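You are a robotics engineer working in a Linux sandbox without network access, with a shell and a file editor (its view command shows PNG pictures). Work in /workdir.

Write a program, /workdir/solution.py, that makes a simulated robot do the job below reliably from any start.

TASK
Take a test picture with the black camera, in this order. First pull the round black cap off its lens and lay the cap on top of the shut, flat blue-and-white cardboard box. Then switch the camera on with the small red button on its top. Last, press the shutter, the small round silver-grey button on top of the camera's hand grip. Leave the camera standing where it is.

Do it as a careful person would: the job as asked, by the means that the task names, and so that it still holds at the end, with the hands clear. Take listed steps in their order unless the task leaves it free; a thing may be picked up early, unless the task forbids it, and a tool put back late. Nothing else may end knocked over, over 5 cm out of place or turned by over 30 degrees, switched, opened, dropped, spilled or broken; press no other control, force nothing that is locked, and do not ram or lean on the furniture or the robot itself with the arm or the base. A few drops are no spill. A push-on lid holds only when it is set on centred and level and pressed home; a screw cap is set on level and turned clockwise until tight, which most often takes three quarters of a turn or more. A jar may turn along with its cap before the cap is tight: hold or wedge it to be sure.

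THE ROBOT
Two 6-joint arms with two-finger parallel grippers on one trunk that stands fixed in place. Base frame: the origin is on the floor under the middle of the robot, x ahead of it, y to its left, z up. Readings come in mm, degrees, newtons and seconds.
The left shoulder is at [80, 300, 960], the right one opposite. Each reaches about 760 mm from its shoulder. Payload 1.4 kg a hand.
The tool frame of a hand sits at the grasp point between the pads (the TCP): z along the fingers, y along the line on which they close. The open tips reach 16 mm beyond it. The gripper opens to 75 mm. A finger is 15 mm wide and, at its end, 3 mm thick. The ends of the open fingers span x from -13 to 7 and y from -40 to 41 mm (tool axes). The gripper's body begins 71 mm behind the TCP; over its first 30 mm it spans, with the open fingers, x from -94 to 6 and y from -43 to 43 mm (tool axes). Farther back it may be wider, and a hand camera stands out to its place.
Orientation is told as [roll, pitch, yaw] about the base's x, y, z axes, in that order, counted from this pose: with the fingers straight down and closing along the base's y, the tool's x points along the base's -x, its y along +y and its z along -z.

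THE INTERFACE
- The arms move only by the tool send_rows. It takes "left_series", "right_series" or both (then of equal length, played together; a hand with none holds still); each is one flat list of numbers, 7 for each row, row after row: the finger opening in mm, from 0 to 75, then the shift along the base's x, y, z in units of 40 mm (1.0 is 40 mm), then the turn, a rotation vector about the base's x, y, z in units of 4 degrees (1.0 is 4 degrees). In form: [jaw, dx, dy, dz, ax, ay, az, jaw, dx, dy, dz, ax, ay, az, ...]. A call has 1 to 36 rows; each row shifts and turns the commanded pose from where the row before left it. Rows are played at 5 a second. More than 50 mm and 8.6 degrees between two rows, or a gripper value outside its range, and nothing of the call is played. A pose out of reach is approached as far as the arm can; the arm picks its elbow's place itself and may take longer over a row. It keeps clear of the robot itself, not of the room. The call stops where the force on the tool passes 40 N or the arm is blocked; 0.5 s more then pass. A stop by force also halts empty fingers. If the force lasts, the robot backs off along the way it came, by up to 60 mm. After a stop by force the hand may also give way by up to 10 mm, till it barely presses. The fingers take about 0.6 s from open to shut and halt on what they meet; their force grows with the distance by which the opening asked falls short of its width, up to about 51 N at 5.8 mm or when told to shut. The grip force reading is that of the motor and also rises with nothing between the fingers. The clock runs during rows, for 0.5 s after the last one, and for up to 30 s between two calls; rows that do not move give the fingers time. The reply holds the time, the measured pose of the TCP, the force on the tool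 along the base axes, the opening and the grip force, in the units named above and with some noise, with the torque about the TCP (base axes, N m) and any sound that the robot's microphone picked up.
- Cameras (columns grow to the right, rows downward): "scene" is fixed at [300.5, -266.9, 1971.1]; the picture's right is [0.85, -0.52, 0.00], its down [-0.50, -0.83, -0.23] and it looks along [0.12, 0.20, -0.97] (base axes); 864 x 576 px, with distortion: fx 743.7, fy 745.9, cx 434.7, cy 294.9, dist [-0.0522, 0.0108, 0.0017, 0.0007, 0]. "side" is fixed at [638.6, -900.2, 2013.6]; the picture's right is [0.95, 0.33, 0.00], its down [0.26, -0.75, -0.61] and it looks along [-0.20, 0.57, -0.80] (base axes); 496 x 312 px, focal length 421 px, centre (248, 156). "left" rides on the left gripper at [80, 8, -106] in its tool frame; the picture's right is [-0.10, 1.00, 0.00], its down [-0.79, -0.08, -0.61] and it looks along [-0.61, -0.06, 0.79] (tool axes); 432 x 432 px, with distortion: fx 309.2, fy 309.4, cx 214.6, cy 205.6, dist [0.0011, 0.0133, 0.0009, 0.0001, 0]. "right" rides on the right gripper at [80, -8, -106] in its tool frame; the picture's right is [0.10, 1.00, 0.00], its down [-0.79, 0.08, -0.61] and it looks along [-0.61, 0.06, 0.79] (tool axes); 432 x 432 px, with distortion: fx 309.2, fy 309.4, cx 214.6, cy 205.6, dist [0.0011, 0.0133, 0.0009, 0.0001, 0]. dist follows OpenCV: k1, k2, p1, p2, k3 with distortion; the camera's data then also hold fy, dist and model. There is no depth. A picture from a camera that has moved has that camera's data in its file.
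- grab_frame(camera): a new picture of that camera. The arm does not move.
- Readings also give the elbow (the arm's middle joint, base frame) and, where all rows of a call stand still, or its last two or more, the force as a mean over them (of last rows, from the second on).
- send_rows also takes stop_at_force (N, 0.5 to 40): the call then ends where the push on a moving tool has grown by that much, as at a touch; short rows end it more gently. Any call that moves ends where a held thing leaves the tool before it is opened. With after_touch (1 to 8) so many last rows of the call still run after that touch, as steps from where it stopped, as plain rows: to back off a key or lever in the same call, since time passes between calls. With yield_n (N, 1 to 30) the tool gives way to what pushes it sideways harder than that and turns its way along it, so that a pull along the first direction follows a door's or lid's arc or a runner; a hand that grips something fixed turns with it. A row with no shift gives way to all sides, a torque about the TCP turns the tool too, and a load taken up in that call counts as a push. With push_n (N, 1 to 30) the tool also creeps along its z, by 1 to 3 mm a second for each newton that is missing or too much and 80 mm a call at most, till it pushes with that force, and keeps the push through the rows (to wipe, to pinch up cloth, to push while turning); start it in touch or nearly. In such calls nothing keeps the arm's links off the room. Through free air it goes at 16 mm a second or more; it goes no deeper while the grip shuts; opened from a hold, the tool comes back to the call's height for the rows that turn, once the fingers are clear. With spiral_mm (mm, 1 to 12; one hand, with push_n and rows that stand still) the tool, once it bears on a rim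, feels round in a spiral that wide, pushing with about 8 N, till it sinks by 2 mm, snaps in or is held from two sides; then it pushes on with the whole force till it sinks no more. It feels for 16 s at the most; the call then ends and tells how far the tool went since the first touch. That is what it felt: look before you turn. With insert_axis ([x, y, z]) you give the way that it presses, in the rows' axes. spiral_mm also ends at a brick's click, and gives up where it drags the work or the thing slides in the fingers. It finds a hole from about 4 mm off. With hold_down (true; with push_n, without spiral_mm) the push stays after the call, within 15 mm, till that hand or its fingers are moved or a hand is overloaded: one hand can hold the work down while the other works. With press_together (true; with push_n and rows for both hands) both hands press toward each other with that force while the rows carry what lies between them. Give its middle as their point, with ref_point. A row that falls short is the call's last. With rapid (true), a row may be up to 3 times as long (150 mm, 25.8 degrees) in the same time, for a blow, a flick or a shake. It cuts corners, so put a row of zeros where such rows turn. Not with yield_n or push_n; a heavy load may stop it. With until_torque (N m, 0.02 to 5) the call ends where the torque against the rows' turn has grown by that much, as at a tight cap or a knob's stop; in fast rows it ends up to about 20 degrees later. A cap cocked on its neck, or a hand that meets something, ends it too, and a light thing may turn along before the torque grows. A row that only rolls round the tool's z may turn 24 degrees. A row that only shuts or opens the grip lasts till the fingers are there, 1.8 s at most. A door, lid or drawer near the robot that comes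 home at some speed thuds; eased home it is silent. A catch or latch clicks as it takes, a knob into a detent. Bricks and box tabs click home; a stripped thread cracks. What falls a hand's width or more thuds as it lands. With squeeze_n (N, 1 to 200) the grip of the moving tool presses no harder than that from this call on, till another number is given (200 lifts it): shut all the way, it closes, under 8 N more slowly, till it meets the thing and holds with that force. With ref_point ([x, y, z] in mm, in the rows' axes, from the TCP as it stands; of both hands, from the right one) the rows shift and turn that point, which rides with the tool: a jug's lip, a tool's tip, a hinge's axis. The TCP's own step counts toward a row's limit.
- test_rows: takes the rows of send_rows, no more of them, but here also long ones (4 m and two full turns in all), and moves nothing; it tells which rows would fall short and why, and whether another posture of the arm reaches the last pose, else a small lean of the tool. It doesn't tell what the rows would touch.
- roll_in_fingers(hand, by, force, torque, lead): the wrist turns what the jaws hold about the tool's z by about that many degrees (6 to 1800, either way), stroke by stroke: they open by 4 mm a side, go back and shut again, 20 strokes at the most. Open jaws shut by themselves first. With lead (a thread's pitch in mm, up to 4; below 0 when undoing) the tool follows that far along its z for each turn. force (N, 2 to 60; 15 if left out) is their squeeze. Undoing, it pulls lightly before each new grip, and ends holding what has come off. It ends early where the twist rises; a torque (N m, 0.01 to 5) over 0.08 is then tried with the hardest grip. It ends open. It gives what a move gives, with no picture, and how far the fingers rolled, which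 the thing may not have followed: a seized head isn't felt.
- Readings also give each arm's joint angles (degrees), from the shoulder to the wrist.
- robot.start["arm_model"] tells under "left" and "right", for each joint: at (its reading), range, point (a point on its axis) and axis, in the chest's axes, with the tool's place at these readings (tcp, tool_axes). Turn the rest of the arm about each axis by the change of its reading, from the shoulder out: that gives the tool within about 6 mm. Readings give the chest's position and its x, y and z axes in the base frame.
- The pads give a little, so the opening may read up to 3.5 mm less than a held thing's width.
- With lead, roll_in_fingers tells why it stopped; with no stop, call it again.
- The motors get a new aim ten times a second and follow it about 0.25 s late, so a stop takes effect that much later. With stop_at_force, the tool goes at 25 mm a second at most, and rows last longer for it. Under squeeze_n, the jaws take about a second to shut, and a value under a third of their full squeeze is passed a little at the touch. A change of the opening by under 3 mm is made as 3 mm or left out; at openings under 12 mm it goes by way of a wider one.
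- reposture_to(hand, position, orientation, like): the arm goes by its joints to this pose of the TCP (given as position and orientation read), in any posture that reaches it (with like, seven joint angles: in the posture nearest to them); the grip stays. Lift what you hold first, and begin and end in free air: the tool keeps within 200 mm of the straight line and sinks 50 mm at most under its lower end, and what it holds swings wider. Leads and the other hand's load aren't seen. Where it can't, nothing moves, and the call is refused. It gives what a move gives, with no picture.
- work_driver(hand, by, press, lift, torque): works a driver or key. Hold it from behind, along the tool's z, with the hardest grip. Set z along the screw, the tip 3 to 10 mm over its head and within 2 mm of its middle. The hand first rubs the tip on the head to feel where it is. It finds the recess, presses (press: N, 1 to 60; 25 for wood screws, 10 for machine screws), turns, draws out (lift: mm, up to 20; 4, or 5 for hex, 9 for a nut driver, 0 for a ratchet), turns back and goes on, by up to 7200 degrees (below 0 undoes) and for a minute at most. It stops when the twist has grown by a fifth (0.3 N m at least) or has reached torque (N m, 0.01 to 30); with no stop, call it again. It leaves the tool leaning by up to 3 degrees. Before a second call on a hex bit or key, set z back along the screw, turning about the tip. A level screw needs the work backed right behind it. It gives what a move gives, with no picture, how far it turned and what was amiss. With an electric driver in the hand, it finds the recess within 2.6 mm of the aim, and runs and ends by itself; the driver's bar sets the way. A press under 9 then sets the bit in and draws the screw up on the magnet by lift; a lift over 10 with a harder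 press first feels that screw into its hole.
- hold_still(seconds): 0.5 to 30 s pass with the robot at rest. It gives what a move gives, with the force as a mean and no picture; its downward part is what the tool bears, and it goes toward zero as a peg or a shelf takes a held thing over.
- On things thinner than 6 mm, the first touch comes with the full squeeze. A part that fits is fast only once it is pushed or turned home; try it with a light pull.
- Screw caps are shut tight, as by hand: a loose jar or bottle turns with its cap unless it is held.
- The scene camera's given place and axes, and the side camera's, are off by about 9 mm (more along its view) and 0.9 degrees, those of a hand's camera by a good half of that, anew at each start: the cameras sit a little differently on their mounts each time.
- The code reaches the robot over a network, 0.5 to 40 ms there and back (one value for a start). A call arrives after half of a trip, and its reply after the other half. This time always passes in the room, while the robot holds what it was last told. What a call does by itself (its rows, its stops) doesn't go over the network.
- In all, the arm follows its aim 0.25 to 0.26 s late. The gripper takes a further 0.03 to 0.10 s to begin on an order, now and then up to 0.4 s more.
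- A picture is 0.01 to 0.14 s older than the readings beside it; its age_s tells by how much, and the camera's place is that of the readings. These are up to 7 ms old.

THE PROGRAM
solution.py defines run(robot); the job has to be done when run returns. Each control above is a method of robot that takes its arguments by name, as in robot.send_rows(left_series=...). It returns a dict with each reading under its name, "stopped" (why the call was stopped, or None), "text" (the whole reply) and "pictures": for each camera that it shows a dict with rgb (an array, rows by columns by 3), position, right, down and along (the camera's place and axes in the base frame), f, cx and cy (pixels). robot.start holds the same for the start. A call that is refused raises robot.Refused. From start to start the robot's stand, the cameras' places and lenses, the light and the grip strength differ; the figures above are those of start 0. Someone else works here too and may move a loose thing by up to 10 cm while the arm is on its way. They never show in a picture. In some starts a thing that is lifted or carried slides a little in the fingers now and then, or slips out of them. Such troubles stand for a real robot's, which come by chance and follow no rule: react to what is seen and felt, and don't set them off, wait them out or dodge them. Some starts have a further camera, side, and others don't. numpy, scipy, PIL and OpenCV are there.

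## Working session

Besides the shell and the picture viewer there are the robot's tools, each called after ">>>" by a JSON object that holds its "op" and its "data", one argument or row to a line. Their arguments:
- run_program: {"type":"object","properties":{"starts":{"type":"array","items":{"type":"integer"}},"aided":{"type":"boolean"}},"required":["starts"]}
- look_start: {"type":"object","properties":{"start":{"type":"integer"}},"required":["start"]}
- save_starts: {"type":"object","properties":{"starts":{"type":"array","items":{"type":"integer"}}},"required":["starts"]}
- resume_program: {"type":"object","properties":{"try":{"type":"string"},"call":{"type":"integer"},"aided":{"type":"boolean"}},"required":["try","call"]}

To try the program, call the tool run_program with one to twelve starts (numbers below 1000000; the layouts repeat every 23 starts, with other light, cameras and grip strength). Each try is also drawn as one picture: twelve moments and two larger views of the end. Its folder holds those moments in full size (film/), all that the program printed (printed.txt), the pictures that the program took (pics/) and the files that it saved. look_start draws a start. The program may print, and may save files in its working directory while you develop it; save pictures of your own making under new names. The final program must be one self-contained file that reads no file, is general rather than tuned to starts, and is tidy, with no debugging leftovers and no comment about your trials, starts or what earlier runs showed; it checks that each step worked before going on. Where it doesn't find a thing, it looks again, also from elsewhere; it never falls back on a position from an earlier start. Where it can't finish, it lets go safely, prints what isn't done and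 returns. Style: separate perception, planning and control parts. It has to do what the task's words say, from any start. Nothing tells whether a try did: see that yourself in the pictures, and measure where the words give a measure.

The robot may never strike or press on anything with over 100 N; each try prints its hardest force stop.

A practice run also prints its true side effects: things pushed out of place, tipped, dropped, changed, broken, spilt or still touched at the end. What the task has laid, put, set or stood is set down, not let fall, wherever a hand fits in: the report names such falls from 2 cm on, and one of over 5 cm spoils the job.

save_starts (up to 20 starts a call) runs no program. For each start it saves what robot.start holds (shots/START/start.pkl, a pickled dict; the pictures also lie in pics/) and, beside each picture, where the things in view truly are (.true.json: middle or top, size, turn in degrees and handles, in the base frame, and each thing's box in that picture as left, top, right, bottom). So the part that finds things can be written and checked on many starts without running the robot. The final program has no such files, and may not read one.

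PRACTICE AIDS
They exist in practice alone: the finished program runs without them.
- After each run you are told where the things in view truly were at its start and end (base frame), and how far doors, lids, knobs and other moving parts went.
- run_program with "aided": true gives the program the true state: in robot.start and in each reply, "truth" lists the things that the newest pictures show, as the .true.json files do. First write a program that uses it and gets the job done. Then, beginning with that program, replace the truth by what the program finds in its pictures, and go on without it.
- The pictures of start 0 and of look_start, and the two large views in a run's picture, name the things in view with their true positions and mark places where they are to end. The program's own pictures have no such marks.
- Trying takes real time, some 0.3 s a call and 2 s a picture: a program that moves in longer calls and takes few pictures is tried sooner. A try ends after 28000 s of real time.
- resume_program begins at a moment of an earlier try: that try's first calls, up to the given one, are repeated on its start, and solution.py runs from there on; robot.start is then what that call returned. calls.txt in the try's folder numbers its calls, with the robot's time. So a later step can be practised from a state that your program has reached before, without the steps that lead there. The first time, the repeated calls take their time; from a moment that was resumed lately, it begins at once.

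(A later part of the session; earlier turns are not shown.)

```bash
cd /workdir; mkdir -p dev; cat > dev/truth.py <<'E'
import json,pickle,glob
import numpy as np
def truth(s):
    d={}
    for c in ['scene','side','left','right']:
        try: t=json.load(open(f'/workdir/shots/{s}/pics/000_{c}.true.json'))
        except: continue
        for th in t['things']:
            if th['name'] not in d: d[th['name']]=th
    return d
def start(s): return pickle.load(open(f'/workdir/shots/{s}/start.pkl','rb'))
E
cd dev; python3 -c "
from truth import *
for s in range(40):
    d=truth(s); st=start(s)
    print(s, list(st['pictures']), st['left_position'], st['right_position'], st['chest position'], st['pictures']['scene']['position'],st['pictures']['scene']['f'], st['pictures']['scene']['rgb'].shape)
    for n in ['camera','lens cap','lens focus ring','camera power button','shutter button','camera battery','camera box','camera box lid']:
        t=d.get(n)
        if t: print('    ',n,t['centre'],t.get('size'),t.get('yaw'),t.get('foot_top_z'),t.get('axis'))
    print('    others',[(n,d[n]['centre'],d[n].get('size')) for n in d if 'size' in d[n] and n not in ['camera','lens cap','camera battery','camera box']])
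" > ../dev/all.txt; head -240 all.txt
```

```text
0 ['scene', 'right', 'left', 'side'] [305.5, 300.1, 884.5] [305.7, -300.4, 883.9] [-0.0, -0.1, 960.1] [ 300.5 -266.9 1971.1] 743.7 (576, 864, 3)
     camera [451.0, 40.0, 948.0] [151.0, 82.0, 96.0] -90.0 [900.0, 996.0] None
     lens cap [385.0, 38.0, 937.0] [59.0, 59.0, 9.0] -90.0 [907.0, 966.0] None
     lens focus ring [407.0, 38.0, 937.0] None None None [-1.0, 0.0, 0.0]
     camera power button [447.0, 92.0, 973.0] None None None [0.0, 0.0, -1.0]
     shutter button [424.0, 92.0, 973.0] None None None [0.0, 0.0, -1.0]
     camera battery [474.0, 89.0, 962.0] [30.0, 15.0, 40.0] -90.0 [942.0, 982.0] None
     camera box [494.0, -364.0, 918.0] [204.0, 176.0, 37.0] -104.0 [900.0, 937.0] None
     camera box lid [494.0, -364.0, 939.0] None None None [0.24, 0.97, 0.0]
    others [('latte mug', [421.0, -157.0, 964.0], [112.0, 75.0, 127.0]), ('tea mug', [491.0, -102.0, 954.0], [106.0, 72.0, 108.0])]
1 ['scene', 'right', 'left', 'side'] [304.6, 300.9, 884.6] [305.7, -300.3, 884.4] [-0.1, 0.1, 960.0] [ 488.2 -395.4 1997.4] 503.9 (576, 864, 3)
     camera [501.0, -60.0, 948.0] [151.0, 82.0, 96.0] -90.0 [900.0, 996.0] None
     lens cap [435.0, -62.0, 937.0] [59.0, 59.0, 9.0] -90.0 [907.0, 966.0] None
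     lens focus ring [457.0, -62.0, 937.0] None None None [-1.0, 0.0, 0.0]
     shutter button [474.0, -8.0, 973.0] None None None [0.0, 0.0, -1.0]
     camera box [544.0, -464.0, 918.0] [204.0, 176.0, 37.0] -104.0 [900.0, 937.0] None
     camera box lid [544.0, -464.0, 939.0] None None None [0.24, 0.97, 0.0]
    others [('latte mug', [471.0, -257.0, 964.0], [112.0, 75.0, 127.0]), ('tea mug', [541.0, -202.0, 954.0], [106.0, 72.0, 108.0])]
2 ['scene', 'right', 'left', 'side'] [306.9, 299.9, 884.6] [305.1, -300.5, 884.4] [-0.1, -0.1, 960.0] [ 538.4 -123.6 2005.8] 743.7 (576, 864, 3)
     lens cap [435.0, -12.0, 937.0] [59.0, 59.0, 9.0] -90.0 [907.0, 966.0] None
     lens focus ring [457.0, -12.0, 937.0] None None None [-1.0, 0.0, 0.0]
     camera power button [497.0, 42.0, 973.0] None None None [0.0, 0.0, -1.0]
     shutter button [474.0, 42.0, 973.0] None None None [0.0, 0.0, -1.0]
     camera battery [524.0, 39.0, 962.0] [30.0, 15.0, 40.0] -90.0 [942.0, 982.0] None
     camera box [544.0, -414.0, 918.0] [204.0, 176.0, 37.0] -104.0 [900.0, 937.0] None
     camera box lid [544.0, -414.0, 939.0] None None None [0.24, 0.97, 0.0]
    others [('latte mug', [471.0, -207.0, 964.0], [112.0, 75.0, 127.0]), ('tea mug', [541.0, -152.0, 954.0], [106.0, 72.0, 108.0])]
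3 ['scene', 'right', 'left', 'side'] [305.7, 298.9, 885.1] [306.5, -299.3, 884.7] [0.1, -0.1, 959.9] [ 419.3 -351.6 1952.7] 546.8 (576, 864, 3)
     camera [451.0, 40.0, 948.0] [151.0, 82.0, 96.0] -90.0 [900.0, 996.0] None
     lens cap [385.0, 38.0, 937.0] [59.0, 59.0, 9.0] -90.0 [907.0, 966.0] None
     lens focus ring [407.0, 38.0, 937.0] None None None [-1.0, 0.0, 0.0]
     camera power button [447.0, 92.0, 973.0] None None None [0.0, 0.0, -1.0]
     shutter button [424.0, 92.0, 973.0] None None None [0.0, 0.0, -1.0]
     camera battery [474.0, 89.0, 962.0] [30.0, 15.0, 40.0] -90.0 [942.0, 982.0] None
     camera box [494.0, -364.0, 918.0] [204.0, 176.0, 37.0] -104.0 [900.0, 937.0] None
     camera box lid [494.0, -364.0, 939.0] None None None [0.24, 0.97, 0.0]
    others [('latte mug', [421.0, -157.0, 964.0], [112.0, 75.0, 127.0]), ('tea mug', [491.0, -102.0, 954.0], [106.0, 72.0, 108.0])]
4 ['scene', 'right', 'left', 'side'] [305.9, 301.4, 885.1] [307.1, -302.0, 884.7] [-0.1, -0.1, 959.9] [ 521.1 -358.4 2004.1] 522.7 (576, 864, 3)
     lens cap [435.0, -62.0, 937.0] [59.0, 59.0, 9.0] -90.0 [907.0, 966.0] None
     lens focus ring [457.0, -62.0, 937.0] None None None [-1.0, 0.0, 0.0]
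     camera power button [497.0, -8.0, 973.0] None None None [0.0, 0.0, -1.0]
     shutter button [474.0, -8.0, 973.0] None None None [0.0, 0.0, -1.0]
     camera box [544.0, -464.0, 918.0] [204.0, 176.0, 37.0] -104.0 [900.0, 937.0] None
     camera box lid [544.0, -464.0, 939.0] None None None [0.24, 0.97, 0.0]
    others [('latte mug', [471.0, -257.0, 964.0], [112.0, 75.0, 127.0]), ('tea mug', [541.0, -202.0, 954.0], [106.0, 72.0, 108.0])]
5 ['scene', 'right', 'left', 'side'] [306.2, 300.4, 885.2] [303.3, -302.2, 884.7] [-0.0, 0.2, 960.0] [ 589.7 -262.9 1986.8] 536.7 (576, 864, 3)
     lens cap [435.0, -12.0, 937.0] [59.0, 59.0, 9.0] -90.0 [907.0, 966.0] None
     lens focus ring [457.0, -12.0, 937.0] None None None [-1.0, 0.0, 0.0]
     camera power button [497.0, 42.0, 973.0] None None None [0.0, 0.0, -1.0]
     shutter button [474.0, 42.0, 973.0] None None None [0.0, 0.0, -1.0]
     camera box [544.0, -414.0, 918.0] [204.0, 176.0, 37.0] -104.0 [900.0, 937.0] None
     camera box lid [544.0, -414.0, 939.0] None None None [0.24, 0.97, 0.0]
    others [('latte mug', [471.0, -207.0, 964.0], [112.0, 75.0, 127.0]), ('tea mug', [541.0, -152.0, 954.0], [106.0, 72.0, 108.0])]
6 ['scene', 'right', 'left', 'side'] [305.3, 299.6, 885.2] [306.8, -299.9, 884.4] [-0.1, 0.2, 960.0] [ 535.4 -262.6 1962.2] 528.3 (576, 864, 3)
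     camera [451.0, 40.0, 948.0] [151.0, 82.0, 96.0] -90.0 [900.0, 996.0] None
     lens cap [385.0, 38.0, 937.0] [59.0, 59.0, 9.0] -90.0 [907.0, 966.0] None
     lens focus ring [407.0, 38.0, 937.0] None None None [-1.0, 0.0, 0.0]
     camera power button [447.0, 92.0, 973.0] None None None [0.0, 0.0, -1.0]
     shutter button [424.0, 92.0, 973.0] None None None [0.0, 0.0, -1.0]
     camera battery [474.0, 89.0, 962.0] [30.0, 15.0, 40.0] -90.0 [942.0, 982.0] None
     camera box [494.0, -364.0, 918.0] [204.0, 176.0, 37.0] -104.0 [900.0, 937.0] None
     camera box lid [494.0, -364.0, 939.0] None None None [0.24, 0.97, 0.0]
    others [('latte mug', [421.0, -157.0, 964.0], [112.0, 75.0, 127.0]), ('tea mug', [491.0, -102.0, 954.0], [106.0, 72.0, 108.0])]
7 ['scene', 'right', 'left', 'side'] [302.5, 302.3, 891.3] [309.8, -300.9, 886.0] [-0.1, -0.1, 960.0] [ 505.  -403.  1996.2] 501.4 (576, 864, 3)
     lens cap [435.0, -62.0, 937.0] [59.0, 59.0, 9.0] -90.0 [907.0, 966.0] None
     lens focus ring [457.0, -62.0, 937.0] None None None [-1.0, 0.0, 0.0]
     camera power button [497.0, -8.0, 973.0] None None None [0.0, 0.0, -1.0]
     shutter button [474.0, -8.0, 973.0] None None None [0.0, 0.0, -1.0]
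     camera box [544.0, -464.0, 918.0] [204.0, 176.0, 37.0] -104.0 [900.0, 937.0] None
     camera box lid [544.0, -464.0, 939.0] None None None [0.24, 0.97, 0.0]
    others [('latte mug', [471.0, -257.0, 964.0], [112.0, 75.0, 127.0]), ('tea mug', [541.0, -202.0, 954.0], [106.0, 72.0, 108.0])]
8 ['scene', 'right', 'left', 'side'] [306.8, 299.0, 885.0] [307.9, -302.5, 884.9] [0.1, -0.0, 960.1] [ 312.5 -158.8 2003.8] 743.7 (576, 864, 3)
     lens cap [435.0, -12.0, 937.0] [59.0, 59.0, 9.0] -90.0 [907.0, 966.0] None
     lens focus ring [457.0, -12.0, 937.0] None None None [-1.0, 0.0, 0.0]
     camera power button [497.0, 42.0, 973.0] None None None [0.0, 0.0, -1.0]
     shutter button [474.0, 42.0, 973.0] None None None [0.0, 0.0, -1.0]
     camera battery [524.0, 39.0, 962.0] [30.0, 15.0, 40.0] -90.0 [942.0, 982.0] None
     camera box [544.0, -414.0, 918.0] [204.0, 176.0, 37.0] -104.0 [900.0, 937.0] None
     camera box lid [544.0, -414.0, 939.0] None None None [0.24, 0.97, 0.0]
    others [('latte mug', [471.0, -207.0, 964.0], [112.0, 75.0, 127.0]), ('tea mug', [541.0, -152.0, 954.0], [106.0, 72.0, 108.0])]
9 ['scene', 'right', 'left', 'side'] [306.4, 299.8, 885.0] [305.2, -300.2, 884.3] [0.0, 0.2, 960.1] [ 368.4 -180.  2029.7] 743.7 (576, 864, 3)
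     lens cap [435.0, -62.0, 937.0] [59.0, 59.0, 9.0] -90.0 [907.0, 966.0] None
     lens focus ring [457.0, -62.0, 937.0] None None None [-1.0, 0.0, 0.0]
     camera power button [497.0, -8.0, 973.0] None None None [0.0, 0.0, -1.0]
     shutter button [474.0, -8.0, 973.0] None None None [0.0, 0.0, -1.0]
     camera box [544.0, -464.0, 918.0] [204.0, 176.0, 37.0] -104.0 [900.0, 937.0] None
     camera box lid [544.0, -464.0, 939.0] None None None [0.24, 0.97, 0.0]
    others [('latte mug', [471.0, -257.0, 964.0], [112.0, 75.0, 127.0]), ('tea mug', [541.0, -202.0, 954.0], [106.0, 72.0, 108.0])]
10 ['scene', 'right', 'left', 'side'] [308.1, 300.5, 884.2] [307.4, -301.2, 883.6] [0.1, -0.1, 960.0] [ 590.8  124.  1966.2] 743.7 (576, 864, 3)
     lens cap [435.0, -12.0, 937.0] [59.0, 59.0, 9.0] -90.0 [907.0, 966.0] None
     lens focus ring [457.0, -12.0, 937.0] None None None [-1.0, 0.0, 0.0]
     camera power button [497.0, 42.0, 973.0] None None None [0.0, 0.0, -1.0]
     shutter button [474.0, 42.0, 973.0] None None None [0.0, 0.0, -1.0]
     camera box [544.0, -414.0, 918.0] [204.0, 176.0, 37.0] -104.0 [900.0, 937.0] None
     camera box lid [544.0, -414.0, 939.0] None None None [0.24, 0.97, 0.0]
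    others [('latte mug', [471.0, -207.0, 964.0], [112.0, 75.0, 127.0]), ('tea mug', [541.0, -152.0, 954.0], [106.0, 72.0, 108.0])]
11 ['scene', 'right', 'left', 'side'] [305.6, 301.1, 887.7] [308.0, -300.8, 884.8] [0.0, -0.1, 959.9] [ 528.  -345.2 1979.5] 528.9 (576, 864, 3)
     lens cap [435.0, -12.0, 937.0] [59.0, 59.0, 9.0] -90.0 [907.0, 966.0] None
     lens focus ring [457.0, -12.0, 937.0] None None None [-1.0, 0.0, 0.0]
     camera power button [497.0, 42.0, 973.0] None None None [0.0, 0.0, -1.0]
     shutter button [474.0, 42.0, 973.0] None None None [0.0, 0.0, -1.0]
     camera battery [524.0, 39.0, 962.0] [30.0, 15.0, 40.0] -90.0 [942.0, 982.0] None
     camera box [544.0, -414.0, 918.0] [204.0, 176.0, 37.0] -104.0 [900.0, 937.0] None
     camera box lid [544.0, -414.0, 939.0] None None None [0.24, 0.97, 0.0]
    others [('latte mug', [471.0, -207.0, 964.0], [112.0, 75.0, 127.0]), ('tea mug', [541.0, -152.0, 954.0], [106.0, 72.0, 108.0])]
12 ['scene', 'right', 'left', 'side'] [306.7, 297.7, 885.2] [306.6, -299.6, 884.6] [0.1, 0.2, 959.9] [ 397.8   43.9 1996.3] 743.7 (576, 864, 3)
     lens cap [435.0, -12.0, 937.0] [59.0, 59.0, 9.0] -90.0 [907.0, 966.0] None
     lens focus ring [457.0, -12.0, 937.0] None None None [-1.0, 0.0, 0.0]
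     camera power button [497.0, 42.0, 973.0] None None None [0.0, 0.0, -1.0]
     shutter button [474.0, 42.0, 973.0] None None None [0.0, 0.0, -1.0]
     camera battery [524.0, 39.0, 962.0] [30.0, 15.0, 40.0] -90.0 [942.0, 982.0] None
     camera box [544.0, -414.0, 918.0] [204.0, 176.0, 37.0] -104.0 [900.0, 937.0] None
     camera box lid [544.0, -414.0, 939.0] None None None [0.24, 0.97, 0.0]
    others [('latte mug', [471.0, -207.0, 964.0], [112.0, 75.0, 127.0]), ('tea mug', [541.0, -152.0, 954.0], [106.0, 72.0, 108.0])]
13 ['scene', 'right', 'left', 'side'] [304.4, 297.5, 887.7] [306.1, -302.5, 884.6] [-0.0, -0.0, 959.9] [ 574.9  139.9 1961.8] 743.7 (576, 864, 3)
     lens cap [435.0, -12.0, 937.0] [59.0, 59.0, 9.0] -90.0 [907.0, 966.0] None
     lens focus ring [457.0, -12.0, 937.0] None None None [-1.0, 0.0, 0.0]
     camera power button [497.0, 42.0, 973.0] None None None [0.0, 0.0, -1.0]
     shutter button [474.0, 42.0, 973.0] None None None [0.0, 0.0, -1.0]
     camera box [544.0, -414.0, 918.0] [204.0, 176.0, 37.0] -104.0 [900.0, 937.0] None
     camera box lid [544.0, -414.0, 939.0] None None None [0.24, 0.97, 0.0]
    others [('latte mug', [471.0, -207.0, 964.0], [112.0, 75.0, 127.0]), ('tea mug', [541.0, -152.0, 954.0], [106.0, 72.0, 108.0])]
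14 ['scene', 'right', 'left', 'side'] [305.3, 300.2, 884.5] [306.3, -298.6, 884.2] [0.1, -0.0, 960.0] [ 450.2 -384.3 1973.1] 565.9 (576, 864, 3)
     lens cap [435.0, -12.0, 937.0] [59.0, 59.0, 9.0] -90.0 [907.0, 966.0] None
     lens focus ring [457.0, -12.0, 937.0] None None None [-1.0, 0.0, 0.0]
     camera power button [497.0, 42.0, 973.0] None None None [0.0, 0.0, -1.0]
     shutter button [474.0, 42.0, 973.0] None None None [0.0, 0.0, -1.0]
     camera battery [524.0, 39.0, 962.0] [30.0, 15.0, 40.0] -90.0 [942.0, 982.0] None
     camera box [544.0, -414.0, 918.0] [204.0, 176.0, 37.0] -104.0 [900.0, 937.0] None
     camera box lid [544.0, -414.0, 939.0] None None None [0.24, 0.97, 0.0]
    others [('latte mug', [471.0, -207.0, 964.0], [112.0, 75.0, 127.0]), ('tea mug', [541.0, -152.0, 954.0], [106.0, 72.0, 108.0])]
15 ['scene', 'right', 'left', 'side'] [304.9, 299.7, 884.1] [302.6, -298.3, 884.1] [0.1, 0.1, 959.8] [ 506.3 -181.3 2005.9] 557.3 (576, 864, 3)
     lens cap [435.0, -12.0, 937.0] [59.0, 59.0, 9.0] -90.0 [907.0, 966.0] None
     lens focus ring [457.0, -12.0, 937.0] None None None [-1.0, 0.0, 0.0]
     camera power button [497.0, 42.0, 973.0] None None None [0.0, 0.0, -1.0]
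     shutter button [474.0, 42.0, 973.0] None None None [0.0, 0.0, -1.0]
     camera box [544.0, -414.0, 918.0] [204.0, 176.0, 37.0] -104.0 [900.0, 937.0] None
     camera box lid [544.0, -414.0, 939.0] None None None [0.24, 0.97, 0.0]
    others [('latte mug', [471.0, -207.0, 964.0], [112.0, 75.0, 127.0]), ('tea mug', [541.0, -152.0, 954.0], [106.0, 72.0, 108.0])]
16 ['scene', 'right', 'left', 'side'] [306.1, 300.0, 884.7] [305.8, -299.4, 884.3] [-0.0, -0.1, 960.1] [ 345.3   26.4 1997.7] 743.7 (576, 864, 3)
     lens cap [435.0, -12.0, 937.0] [59.0, 59.0, 9.0] -90.0 [907.0, 966.0] None
     lens focus ring [457.0, -12.0, 937.0] None None None [-1.0, 0.0, 0.0]
     camera power button [497.0, 42.0, 973.0] None None None [0.0, 0.0, -1.0]
     shutter button [474.0, 42.0, 973.0] None None None [0.0, 0.0, -1.0]
     camera box [544.0, -414.0, 918.0] [204.0, 176.0, 37.0] -104.0 [900.0, 937.0] None
     camera box lid [544.0, -414.0, 939.0] None None None [0.24, 0.97, 0.0]
    others [('latte mug', [471.0, -207.0, 964.0], [112.0, 75.0, 127.0]), ('tea mug', [541.0, -152.0, 954.0], [106.0, 72.0, 108.0])]
17 ['scene', 'right', 'left', 'side'] [306.9, 299.0, 885.2] [306.6, -302.4, 884.5] [0.0, 0.1, 960.0] [ 589.6 -130.3 1998.3] 743.7 (576, 864, 3)
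     lens cap [435.0, -12.0, 937.0] [59.0, 59.0, 9.0] -90.0 [907.0, 966.0] None
     lens focus ring [457.0, -12.0, 937.0] None None None [-1.0, 0.0, 0.0]
     camera power button [497.0, 42.0, 973.0] None None None [0.0, 0.0, -1.0]
     shutter button [474.0, 42.0, 973.0] None None None [0.0, 0.0, -1.0]
     camera box [544.0, -414.0, 918.0] [204.0, 176.0, 37.0] -104.0 [900.0, 937.0] None
     camera box lid [544.0, -414.0, 939.0] None None None [0.24, 0.97, 0.0]
    others [('latte mug', [471.0, -207.0, 964.0], [112.0, 75.0, 127.0]), ('tea mug', [541.0, -152.0, 954.0], [106.0, 72.0, 108.0])]
18 ['scene', 'right', 'left', 'side'] [304.8, 298.0, 890.2] [306.8, -300.1, 884.7] [0.1, -0.1, 960.1] [ 572.6 -192.6 1998.1] 686.5 (576, 864, 3)
     lens cap [435.0, -12.0, 937.0] [59.0, 59.0, 9.0] -90.0 [907.0, 966.0] None
     lens focus ring [457.0, -12.0, 937.0] None None None [-1.0, 0.0, 0.0]
     camera power button [497.0, 42.0, 973.0] None None None [0.0, 0.0, -1.0]
     shutter button [474.0, 42.0, 973.0] None None None [0.0, 0.0, -1.0]
     camera box [544.0, -414.0, 918.0] [204.0, 176.0, 37.0] -104.0 [900.0, 937.0] None
     camera box lid [544.0, -414.0, 939.0] None None None [0.24, 0.97, 0.0]
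    others [('latte mug', [471.0, -207.0, 964.0], [112.0, 75.0, 127.0]), ('tea mug', [541.0, -152.0, 954.0], [106.0, 72.0, 108.0])]
19 ['scene', 'right', 'left', 'side'] [306.0, 300.6, 885.2] [306.5, -302.5, 884.5] [-0.2, 0.1, 960.1] [ 357.6  -91.1 2010.3] 584.5 (576, 864, 3)
     lens cap [435.0, -12.0, 937.0] [59.0, 59.0, 9.0] -90.0 [907.0, 966.0] None
     lens focus ring [457.0, -12.0, 937.0] None None None [-1.0, 0.0, 0.0]
     camera power button [497.0, 42.0, 973.0] None None None [0.0, 0.0, -1.0]
     shutter button [474.0, 42.0, 973.0] None None None [0.0, 0.0, -1.0]
     camera battery [524.0, 39.0, 962.0] [30.0, 15.0, 40.0] -90.0 [942.0, 982.0] None
     camera box [544.0, -414.0, 918.0] [204.0, 176.0, 37.0] -104.0 [900.0, 937.0] None
     camera box lid [544.0, -414.0, 939.0] None None None [0.24, 0.97, 0.0]
    others [('latte mug', [471.0, -207.0, 964.0], [112.0, 75.0, 127.0]), ('tea mug', [541.0, -152.0, 954.0], [106.0, 72.0, 108.0])]
20 ['scene', 'right', 'left', 'side'] [305.8, 299.5, 884.6] [305.0, -300.1, 884.3] [0.1, -0.0, 959.9] [ 558.7 -204.5 1998.8] 570.4 (576, 864, 3)
     lens cap [435.0, -12.0, 937.0] [59.0, 59.0, 9.0] -90.0 [907.0, 966.0] None
     lens focus ring [457.0, -12.0, 937.0] None None None [-1.0, 0.0, 0.0]
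     camera power button [497.0, 42.0, 973.0] None None None [0.0, 0.0, -1.0]
     shutter button [474.0, 42.0, 973.0] None None None [0.0, 0.0, -1.0]
     camera box [544.0, -414.0, 918.0] [204.0, 176.0, 37.0] -104.0 [900.0, 937.0] None
     camera box lid [544.0, -414.0, 939.0] None None None [0.24, 0.97, 0.0]
    others [('latte mug', [471.0, -207.0, 964.0], [112.0, 75.0, 127.0]), ('tea mug', [541.0, -152.0, 954.0], [106.0, 72.0, 108.0])]
21 ['scene', 'right', 'left', 'side'] [305.1, 300.9, 885.3] [306.9, -300.0, 884.7] [0.0, 0.0, 960.1] [ 401.5 -309.5 1992.6] 637.5 (576, 864, 3)
     lens cap [435.0, -12.0, 937.0] [59.0, 59.0, 9.0] -90.0 [907.0, 966.0] None
     lens focus ring [457.0, -12.0, 937.0] None None None [-1.0, 0.0, 0.0]
     camera power button [497.0, 42.0, 973.0] None None None [0.0, 0.0, -1.0]
     shutter button [474.0, 42.0, 973.0] None None None [0.0, 0.0, -1.0]
     camera box [544.0, -414.0, 918.0] [204.0, 176.0, 37.0] -104.0 [900.0, 937.0] None
     camera box lid [544.0, -414.0, 939.0] None None None [0.24, 0.97, 0.0]
    others [('latte mug', [471.0, -207.0, 964.0], [112.0, 75.0, 127.0]), ('tea mug', [541.0, -152.0, 954.0], [106.0, 72.0, 108.0])]
22 ['scene', 'right', 'left', 'side'] [306.1, 297.6, 885.4] [307.7, -300.4, 884.8] [0.1, -0.1, 959.9] [ 341.9 -216.3 2001.8] 743.7 (576, 864, 3)
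     lens cap [435.0, -12.0, 937.0] [59.0, 59.0, 9.0] -90.0 [907.0, 966.0] None
     lens focus ring [457.0, -12.0, 937.0] None None None [-1.0, 0.0, 0.0]
     camera power button [497.0, 42.0, 973.0] None None None [0.0, 0.0, -1.0]
     shutter button [474.0, 42.0, 973.0] None None None [0.0, 0.0, -1.0]
     camera box [544.0, -414.0, 918.0] [204.0, 176.0, 37.0] -104.0 [900.0, 937.0] None
     camera box lid [544.0, -414.0, 939.0] None None None [0.24, 0.97, 0.0]
    others [('latte mug', [471.0, -207.0, 964.0], [112.0, 75.0, 127.0]), ('tea mug', [541.0, -152.0, 954.0], [106.0, 72.0, 108.0])]
23 ['scene', 'right', 'left', 'side'] [305.1, 302.1, 884.4] [305.5, -297.8, 884.1] [-0.0, -0.1, 960.0] [ 413.7 -169.3 1988.8] 517.3 (576, 864, 3)
     camera [451.0, 40.0, 948.0] [151.0, 82.0, 96.0] -90.0 [900.0, 996.0] None
     lens cap [385.0, 38.0, 937.0] [59.0, 59.0, 9.0] -90.0 [907.0, 966.0] None
     lens focus ring [407.0, 38.0, 937.0] None None None [-1.0, 0.0, 0.0]
     camera power button [447.0, 92.0, 973.0] None None None [0.0, 0.0, -1.0]
     shutter button [424.0, 92.0, 973.0] None None None [0.0, 0.0, -1.0]
     camera battery [474.0, 89.0, 962.0] [30.0, 15.0, 40.0] -90.0 [942.0, 982.0] None
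     camera box [494.0, -364.0, 918.0] [204.0, 176.0, 37.0] -104.0 [900.0, 937.0] None
     camera box lid [494.0, -364.0, 939.0] None None None [0.24, 0.97, 0.0]
    others [('latte mug', [421.0, -157.0, 964.0], [112.0, 75.0, 127.0]), ('tea mug', [491.0, -102.0, 954.0], [106.0, 72.0, 108.0])]
24 ['scene', 'right', 'left', 'side'] [304.5, 302.2, 884.1] [305.4, -301.7, 884.4] [-0.1, 0.1, 960.1] [ 397.7 -218.2 2030.2] 743.7 (576, 864, 3)
     lens cap [435.0, -62.0, 937.0] [59.0, 59.0, 9.0] -90.0 [907.0, 966.0] None
     lens focus ring [457.0, -62.0, 937.0] None None None [-1.0, 0.0, 0.0]
     camera power button [497.0, -8.0, 973.0] None None None [0.0, 0.0, -1.0]
     shutter button [474.0, -8.0, 973.0] None None None [0.0, 0.0, -1.0]
     camera box [544.0, -464.0, 918.0] [204.0, 176.0, 37.0] -104.0 [900.0, 937.0] None
     camera box lid [544.0, -464.0, 939.0] None None None [0.24, 0.97, 0.0]
    others [('latte mug', [471.0, -257.0, 964.0], [112.0, 75.0, 127.0]), ('tea mug', [541.0, -202.0, 954.0], [106.0, 72.0, 108.0])]
25 ['scene', 'right', 'left', 'side'] [306.7, 298.0, 885.2] [304.5, -299.9, 884.2] [0.0, -0.2, 960.0] [ 700.6 -277.3 1957.1] 566.0 (576, 864, 3)
     lens cap [435.0, -12.0, 937.0] [59.0, 59.0, 9.0] -90.0 [907.0, 966.0] None
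     lens focus ring [457.0, -12.0, 937.0] None None None [-1.0, 0.0, 0.0]
     camera power button [497.0, 42.0, 973.0] None None None [0.0, 0.0, -1.0]
     shutter button [474.0, 42.0, 973.0] None None None [0.0, 0.0, -1.0]
     camera box [544.0, -414.0, 918.0] [204.0, 176.0, 37.0] -104.0 [900.0, 937.0] None
     camera box lid [544.0, -414.0, 939.0] None None None [0.24, 0.97, 0.0]
    others [('latte mug', [471.0, -207.0, 964.0], [112.0, 75.0, 127.0]), ('tea mug', [541.0, -152.0, 954.0], [106.0, 72.0, 108.0])]
26 ['scene', 'right', 'left', 'side'] [305.8, 302.1, 884.7] [306.4, -298.1, 884.6] [0.0, -0.0, 960.0] [ 516.8 -223.5 1972.2] 534.9 (576, 864, 3)
     camera [451.0, 40.0, 948.0] [151.0, 82.0, 96.0] -90.0 [900.0, 996.0] None
     lens cap [385.0, 38.0, 937.0] [59.0, 59.0, 9.0] -90.0 [907.0, 966.0] None
     lens focus ring [407.0, 38.0, 937.0] None None None [-1.0, 0.0, 0.0]
     camera power button [447.0, 92.0, 973.0] None None None [0.0, 0.0, -1.0]
     shutter button [424.0, 92.0, 973.0] None None None [0.0, 0.0, -1.0]
     camera battery [474.0, 89.0, 962.0] [30.0, 15.0, 40.0] -90.0 [942.0, 982.0] None
     camera box [494.0, -364.0, 918.0] [204.0, 176.0, 37.0] -104.0 [900.0, 937.0] None
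     camera box lid [494.0, -364.0, 939.0] None None None [0.24, 0.97, 0.0]
    others [('latte mug', [421.0, -157.0, 964.0], [112.0, 75.0, 127.0]), ('tea mug', [491.0, -102.0, 954.0], [106.0, 72.0, 108.0])]
27 ['scene', 'right', 'left', 'side'] [305.5, 299.7, 885.0] [307.2, -300.1, 884.8] [0.1, -0.2, 959.9] [ 640.5 -215.2 2006.6] 673.2 (576, 864, 3)
     lens cap [435.0, -62.0, 937.0] [59.0, 59.0, 9.0] -90.0 [907.0, 966.0] None
     lens focus ring [457.0, -62.0, 937.0] None None None [-1.0, 0.0, 0.0]
     camera power button [497.0, -8.0, 973.0] None None None [0.0, 0.0, -1.0]
     shutter button [474.0, -8.0, 973.0] None None None [0.0, 0.0, -1.0]
     camera box [544.0, -464.0, 918.0] [204.0, 176.0, 37.0] -104.0 [900.0, 937.0] None
     camera box lid [544.0, -464.0, 939.0] None None None [0.24, 0.97, 0.0]
    others [('latte mug', [471.0, -257.0, 964.0], [112.0, 75.0, 127.0]), ('tea mug', [541.0, -202.0, 954.0], [106.0, 72.0, 108.0])]
```

```bash
cd /workdir/dev; python3 -c "
from truth import *
import cv2
for k in range(4):
    ims=[]
    for s in range(6*k,6*k+6):
        im=start(s)['pictures']['scene']['rgb'][:,:,::-1].copy()
        im=cv2.resize(im,(864,576))
        cv2.putText(im,str(s),(10,30),0,1,(0,255,255),2)
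        ims.append(im)
    cv2.imwrite(f'm{k}.png',np.vstack([np.hstack(ims[i:i+2]) for i in (0,2,4)]))
"
```

```text
(no output)
```

View /workdir/dev/m0.png

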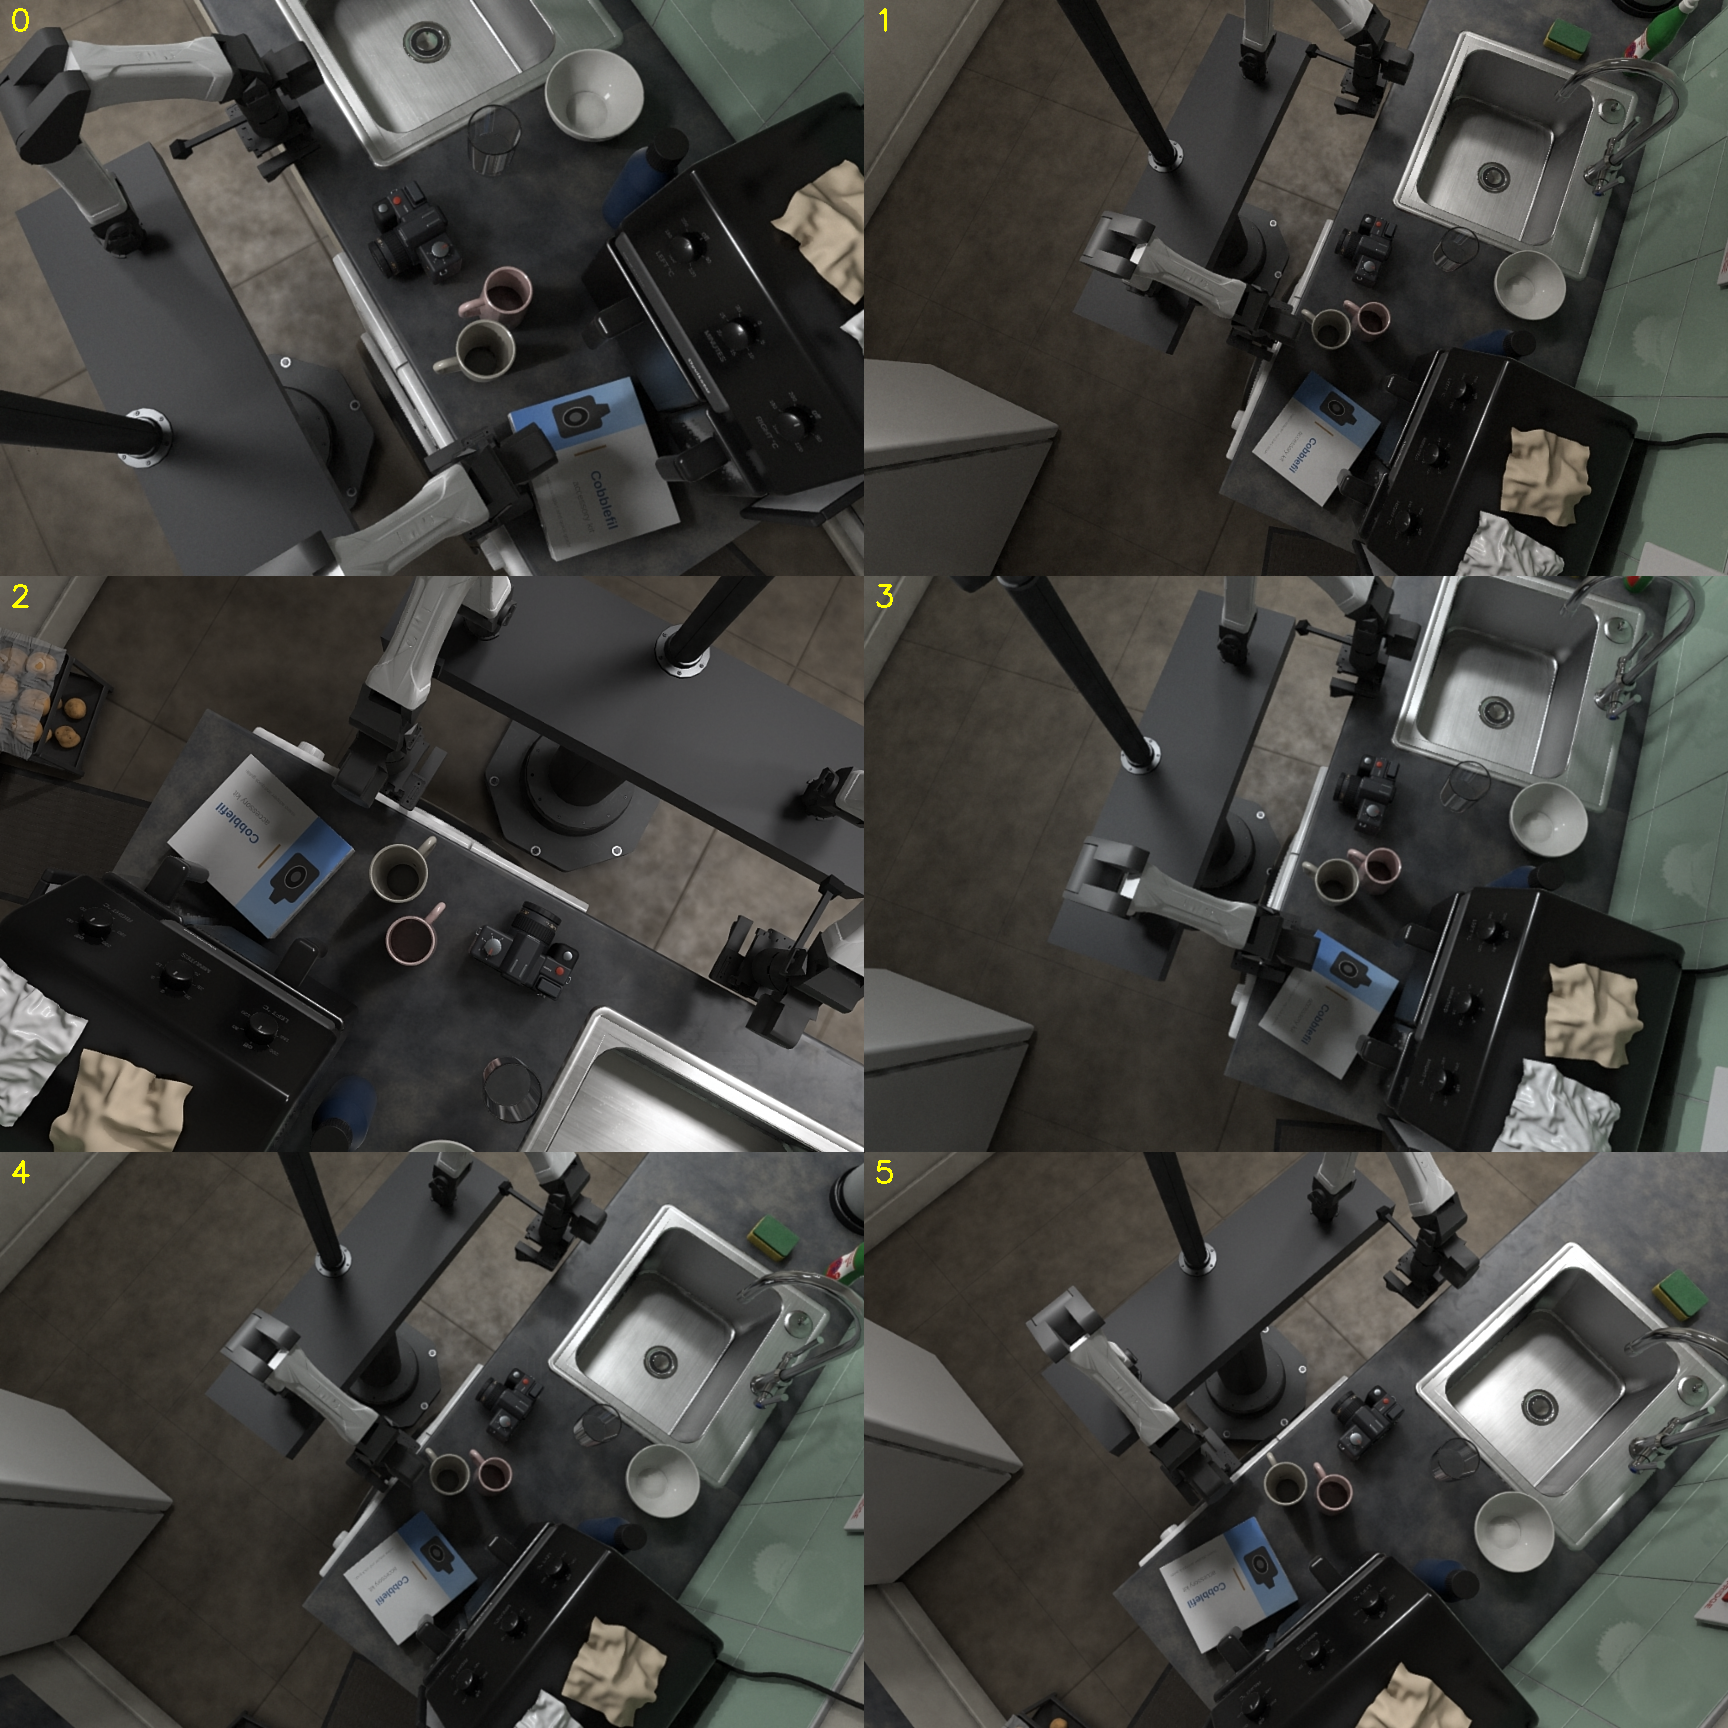

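View /workdir/dev/m1.png

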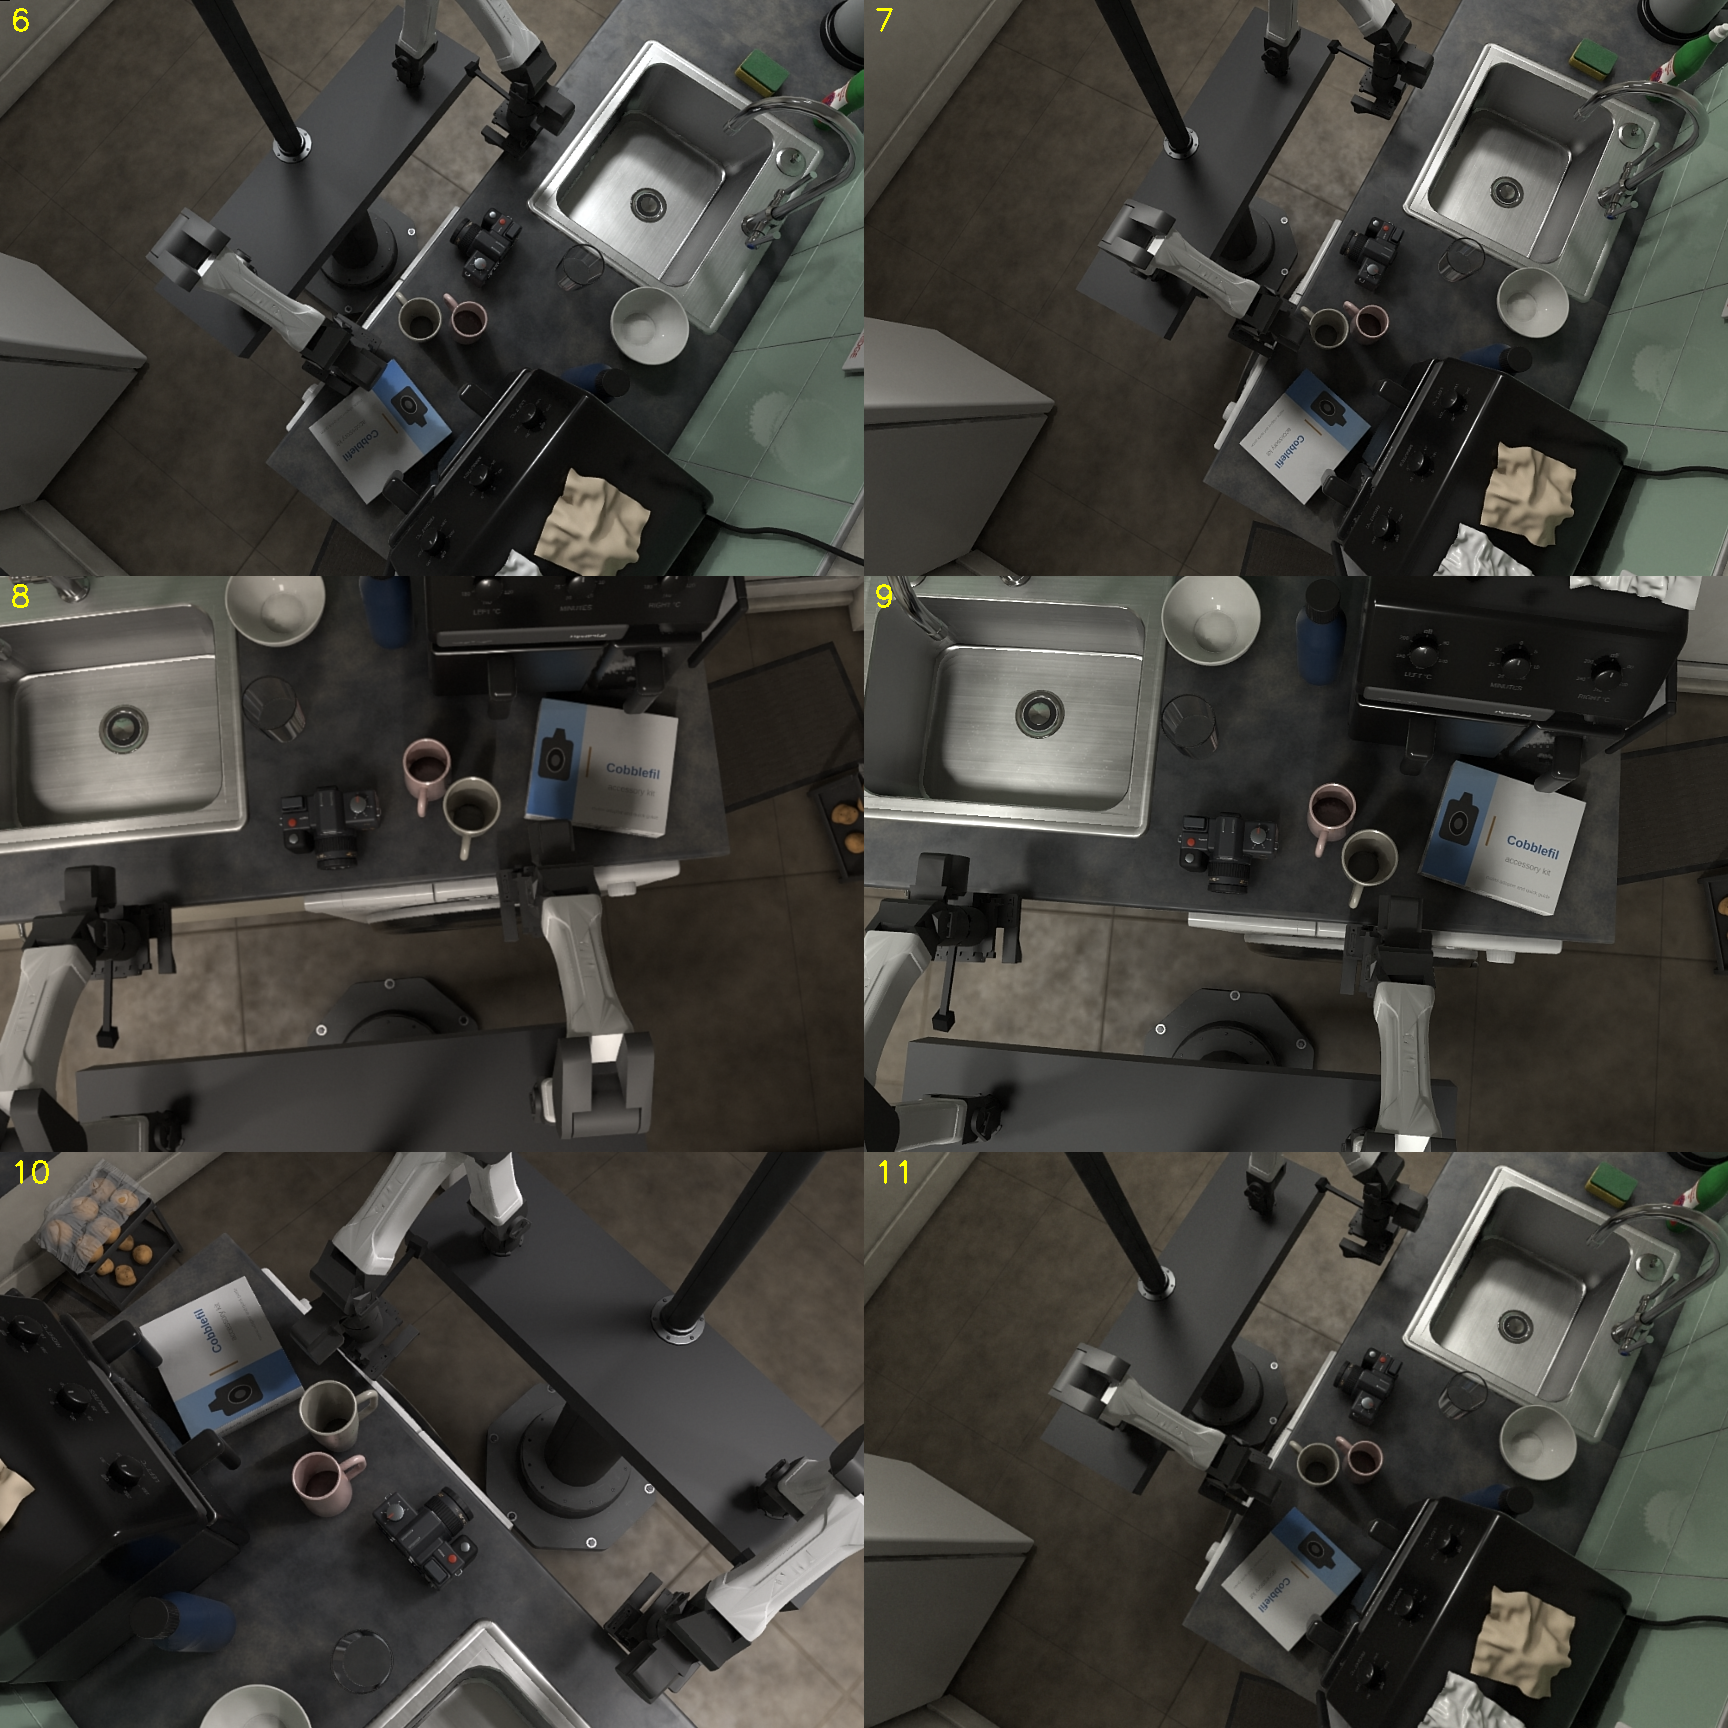

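```bash
cd /workdir/dev; python3 -c "
from truth import *
for s in range(40):
    d=truth(s); st=start(s)
    print(s, len(st['pictures']), d['lens cap']['centre'],d['lens cap']['yaw'], d['camera box']['centre'], d['camera box']['yaw'], st['pictures']['scene']['f'], st['pictures']['scene']['rgb'].mean().round())
"
```

```text
0 4 [385.0, 38.0, 937.0] -90.0 [494.0, -364.0, 918.0] -104.0 743.7 66.0
1 4 [435.0, -62.0, 937.0] -90.0 [544.0, -464.0, 918.0] -104.0 503.9 58.0
2 4 [435.0, -12.0, 937.0] -90.0 [544.0, -414.0, 918.0] -104.0 743.7 62.0
3 4 [385.0, 38.0, 937.0] -90.0 [494.0, -364.0, 918.0] -104.0 546.8 64.0
4 4 [435.0, -62.0, 937.0] -90.0 [544.0, -464.0, 918.0] -104.0 522.7 65.0
5 4 [435.0, -12.0, 937.0] -90.0 [544.0, -414.0, 918.0] -104.0 536.7 72.0
6 4 [385.0, 38.0, 937.0] -90.0 [494.0, -364.0, 918.0] -104.0 528.3 66.0
7 4 [435.0, -62.0, 937.0] -90.0 [544.0, -464.0, 918.0] -104.0 501.4 63.0
8 4 [435.0, -12.0, 937.0] -90.0 [544.0, -414.0, 918.0] -104.0 743.7 59.0
9 4 [435.0, -62.0, 937.0] -90.0 [544.0, -464.0, 918.0] -104.0 743.7 63.0
10 4 [435.0, -12.0, 937.0] -90.0 [544.0, -414.0, 918.0] -104.0 743.7 62.0
11 4 [435.0, -12.0, 937.0] -90.0 [544.0, -414.0, 918.0] -104.0 528.9 61.0
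12 4 [435.0, -12.0, 937.0] -90.0 [544.0, -414.0, 918.0] -104.0 743.7 62.0
13 4 [435.0, -12.0, 937.0] -90.0 [544.0, -414.0, 918.0] -104.0 743.7 58.0
14 4 [435.0, -12.0, 937.0] -90.0 [544.0, -414.0, 918.0] -104.0 565.9 63.0
15 4 [435.0, -12.0, 937.0] -90.0 [544.0, -414.0, 918.0] -104.0 557.3 65.0
16 4 [435.0, -12.0, 937.0] -90.0 [544.0, -414.0, 918.0] -104.0 743.7 64.0
17 4 [435.0, -12.0, 937.0] -90.0 [544.0, -414.0, 918.0] -104.0 743.7 66.0
18 4 [435.0, -12.0, 937.0] -90.0 [544.0, -414.0, 918.0] -104.0 686.5 69.0
19 4 [435.0, -12.0, 937.0] -90.0 [544.0, -414.0, 918.0] -104.0 584.5 70.0
20 4 [435.0, -12.0, 937.0] -90.0 [544.0, -414.0, 918.0] -104.0 570.4 67.0
21 4 [435.0, -12.0, 937.0] -90.0 [544.0, -414.0, 918.0] -104.0 637.5 72.0
22 4 [435.0, -12.0, 937.0] -90.0 [544.0, -414.0, 918.0] -104.0 743.7 57.0
23 4 [385.0, 38.0, 937.0] -90.0 [494.0, -364.0, 918.0] -104.0 517.3 68.0
24 4 [435.0, -62.0, 937.0] -90.0 [544.0, -464.0, 918.0] -104.0 743.7 61.0
25 4 [435.0, -12.0, 937.0] -90.0 [544.0, -414.0, 918.0] -104.0 566.0 70.0
26 4 [385.0, 38.0, 937.0] -90.0 [494.0, -364.0, 918.0] -104.0 534.9 62.0
27 4 [435.0, -62.0, 937.0] -90.0 [544.0, -464.0, 918.0] -104.0 673.2 65.0
28 4 [435.0, -12.0, 937.0] -90.0 [544.0, -414.0, 918.0] -104.0 535.6 61.0
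29 4 [385.0, 38.0, 937.0] -90.0 [494.0, -364.0, 918.0] -104.0 496.5 61.0
30 4 [435.0, -62.0, 937.0] -90.0 [544.0, -464.0, 918.0] -104.0 743.7 63.0
31 4 [435.0, -12.0, 937.0] -90.0 [544.0, -414.0, 918.0] -104.0 743.7 69.0
32 4 [435.0, -62.0, 937.0] -90.0 [544.0, -464.0, 918.0] -104.0 605.8 67.0
33 4 [435.0, -12.0, 937.0] -90.0 [544.0, -414.0, 918.0] -104.0 527.0 67.0
34 4 [435.0, -12.0, 937.0] -90.0 [544.0, -414.0, 918.0] -104.0 539.5 65.0
35 4 [435.0, -12.0, 937.0] -90.0 [544.0, -414.0, 918.0] -104.0 642.0 70.0
36 4 [435.0, -12.0, 937.0] -90.0 [544.0, -414.0, 918.0] -104.0 559.7 69.0
37 4 [435.0, -12.0, 937.0] -90.0 [544.0, -414.0, 918.0] -104.0 743.7 61.0
38 4 [435.0, -12.0, 937.0] -90.0 [544.0, -414.0, 918.0] -104.0 743.7 66.0
39 4 [435.0, -12.0, 937.0] -90.0 [544.0, -414.0, 918.0] -104.0 743.7 56.0
```

```bash
cd /workdir/dev; cat > geo.py <<'E'
import numpy as np, cv2
def proj(p,P):
    P=np.atleast_2d(np.asarray(P,float))-p['position']
    z=P@p['along']; x=P@p['right']/z; y=P@p['down']/z
    d=p.get('dist')
    if d is not None:
        k1,k2,p1,p2,k3=d; r2=x*x+y*y; k=1+k1*r2+k2*r2*r2+k3*r2**3
        x,y=x*k+2*p1*x*y+p2*(r2+2*x*x), y*k+p1*(r2+2*y*y)+2*p2*x*y
    return np.stack([p['f']*x+p['cx'],p.get('fy',p['f'])*y+p['cy']],-1)
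def ortho(p,c,z,half,res):
    n=int(2*half/res)
    a=(np.arange(n)-n/2+.5)*res
    X,Y=np.meshgrid(c[0]-a,c[1]-a,indexing='ij')
    uv=proj(p,np.stack([X.ravel(),Y.ravel(),np.full(X.size,z)],-1)).reshape(n,n,2).astype(np.float32)
    return cv2.remap(p['rgb'],uv[...,0],uv[...,1],cv2.INTER_CUBIC)
def gam(im,g=0.55): return (255*(im/255.)**g).astype(np.uint8)
E
python3 -c "
from truth import *; from geo import *
ims=[]
for s in [0,2,8,9,10,12,1,4,7]:
    p=start(s)['pictures']['scene']; c=np.array(truth(s)['lens cap']['centre'])+[55,0,0]
    ims.append(gam(ortho(p,c,973,110,0.45))[:,:,::-1])
cv2.imwrite('z.png',np.vstack([np.hstack(ims[i:i+3]) for i in (0,3,6)]))
"
```

```text
(no output)
```

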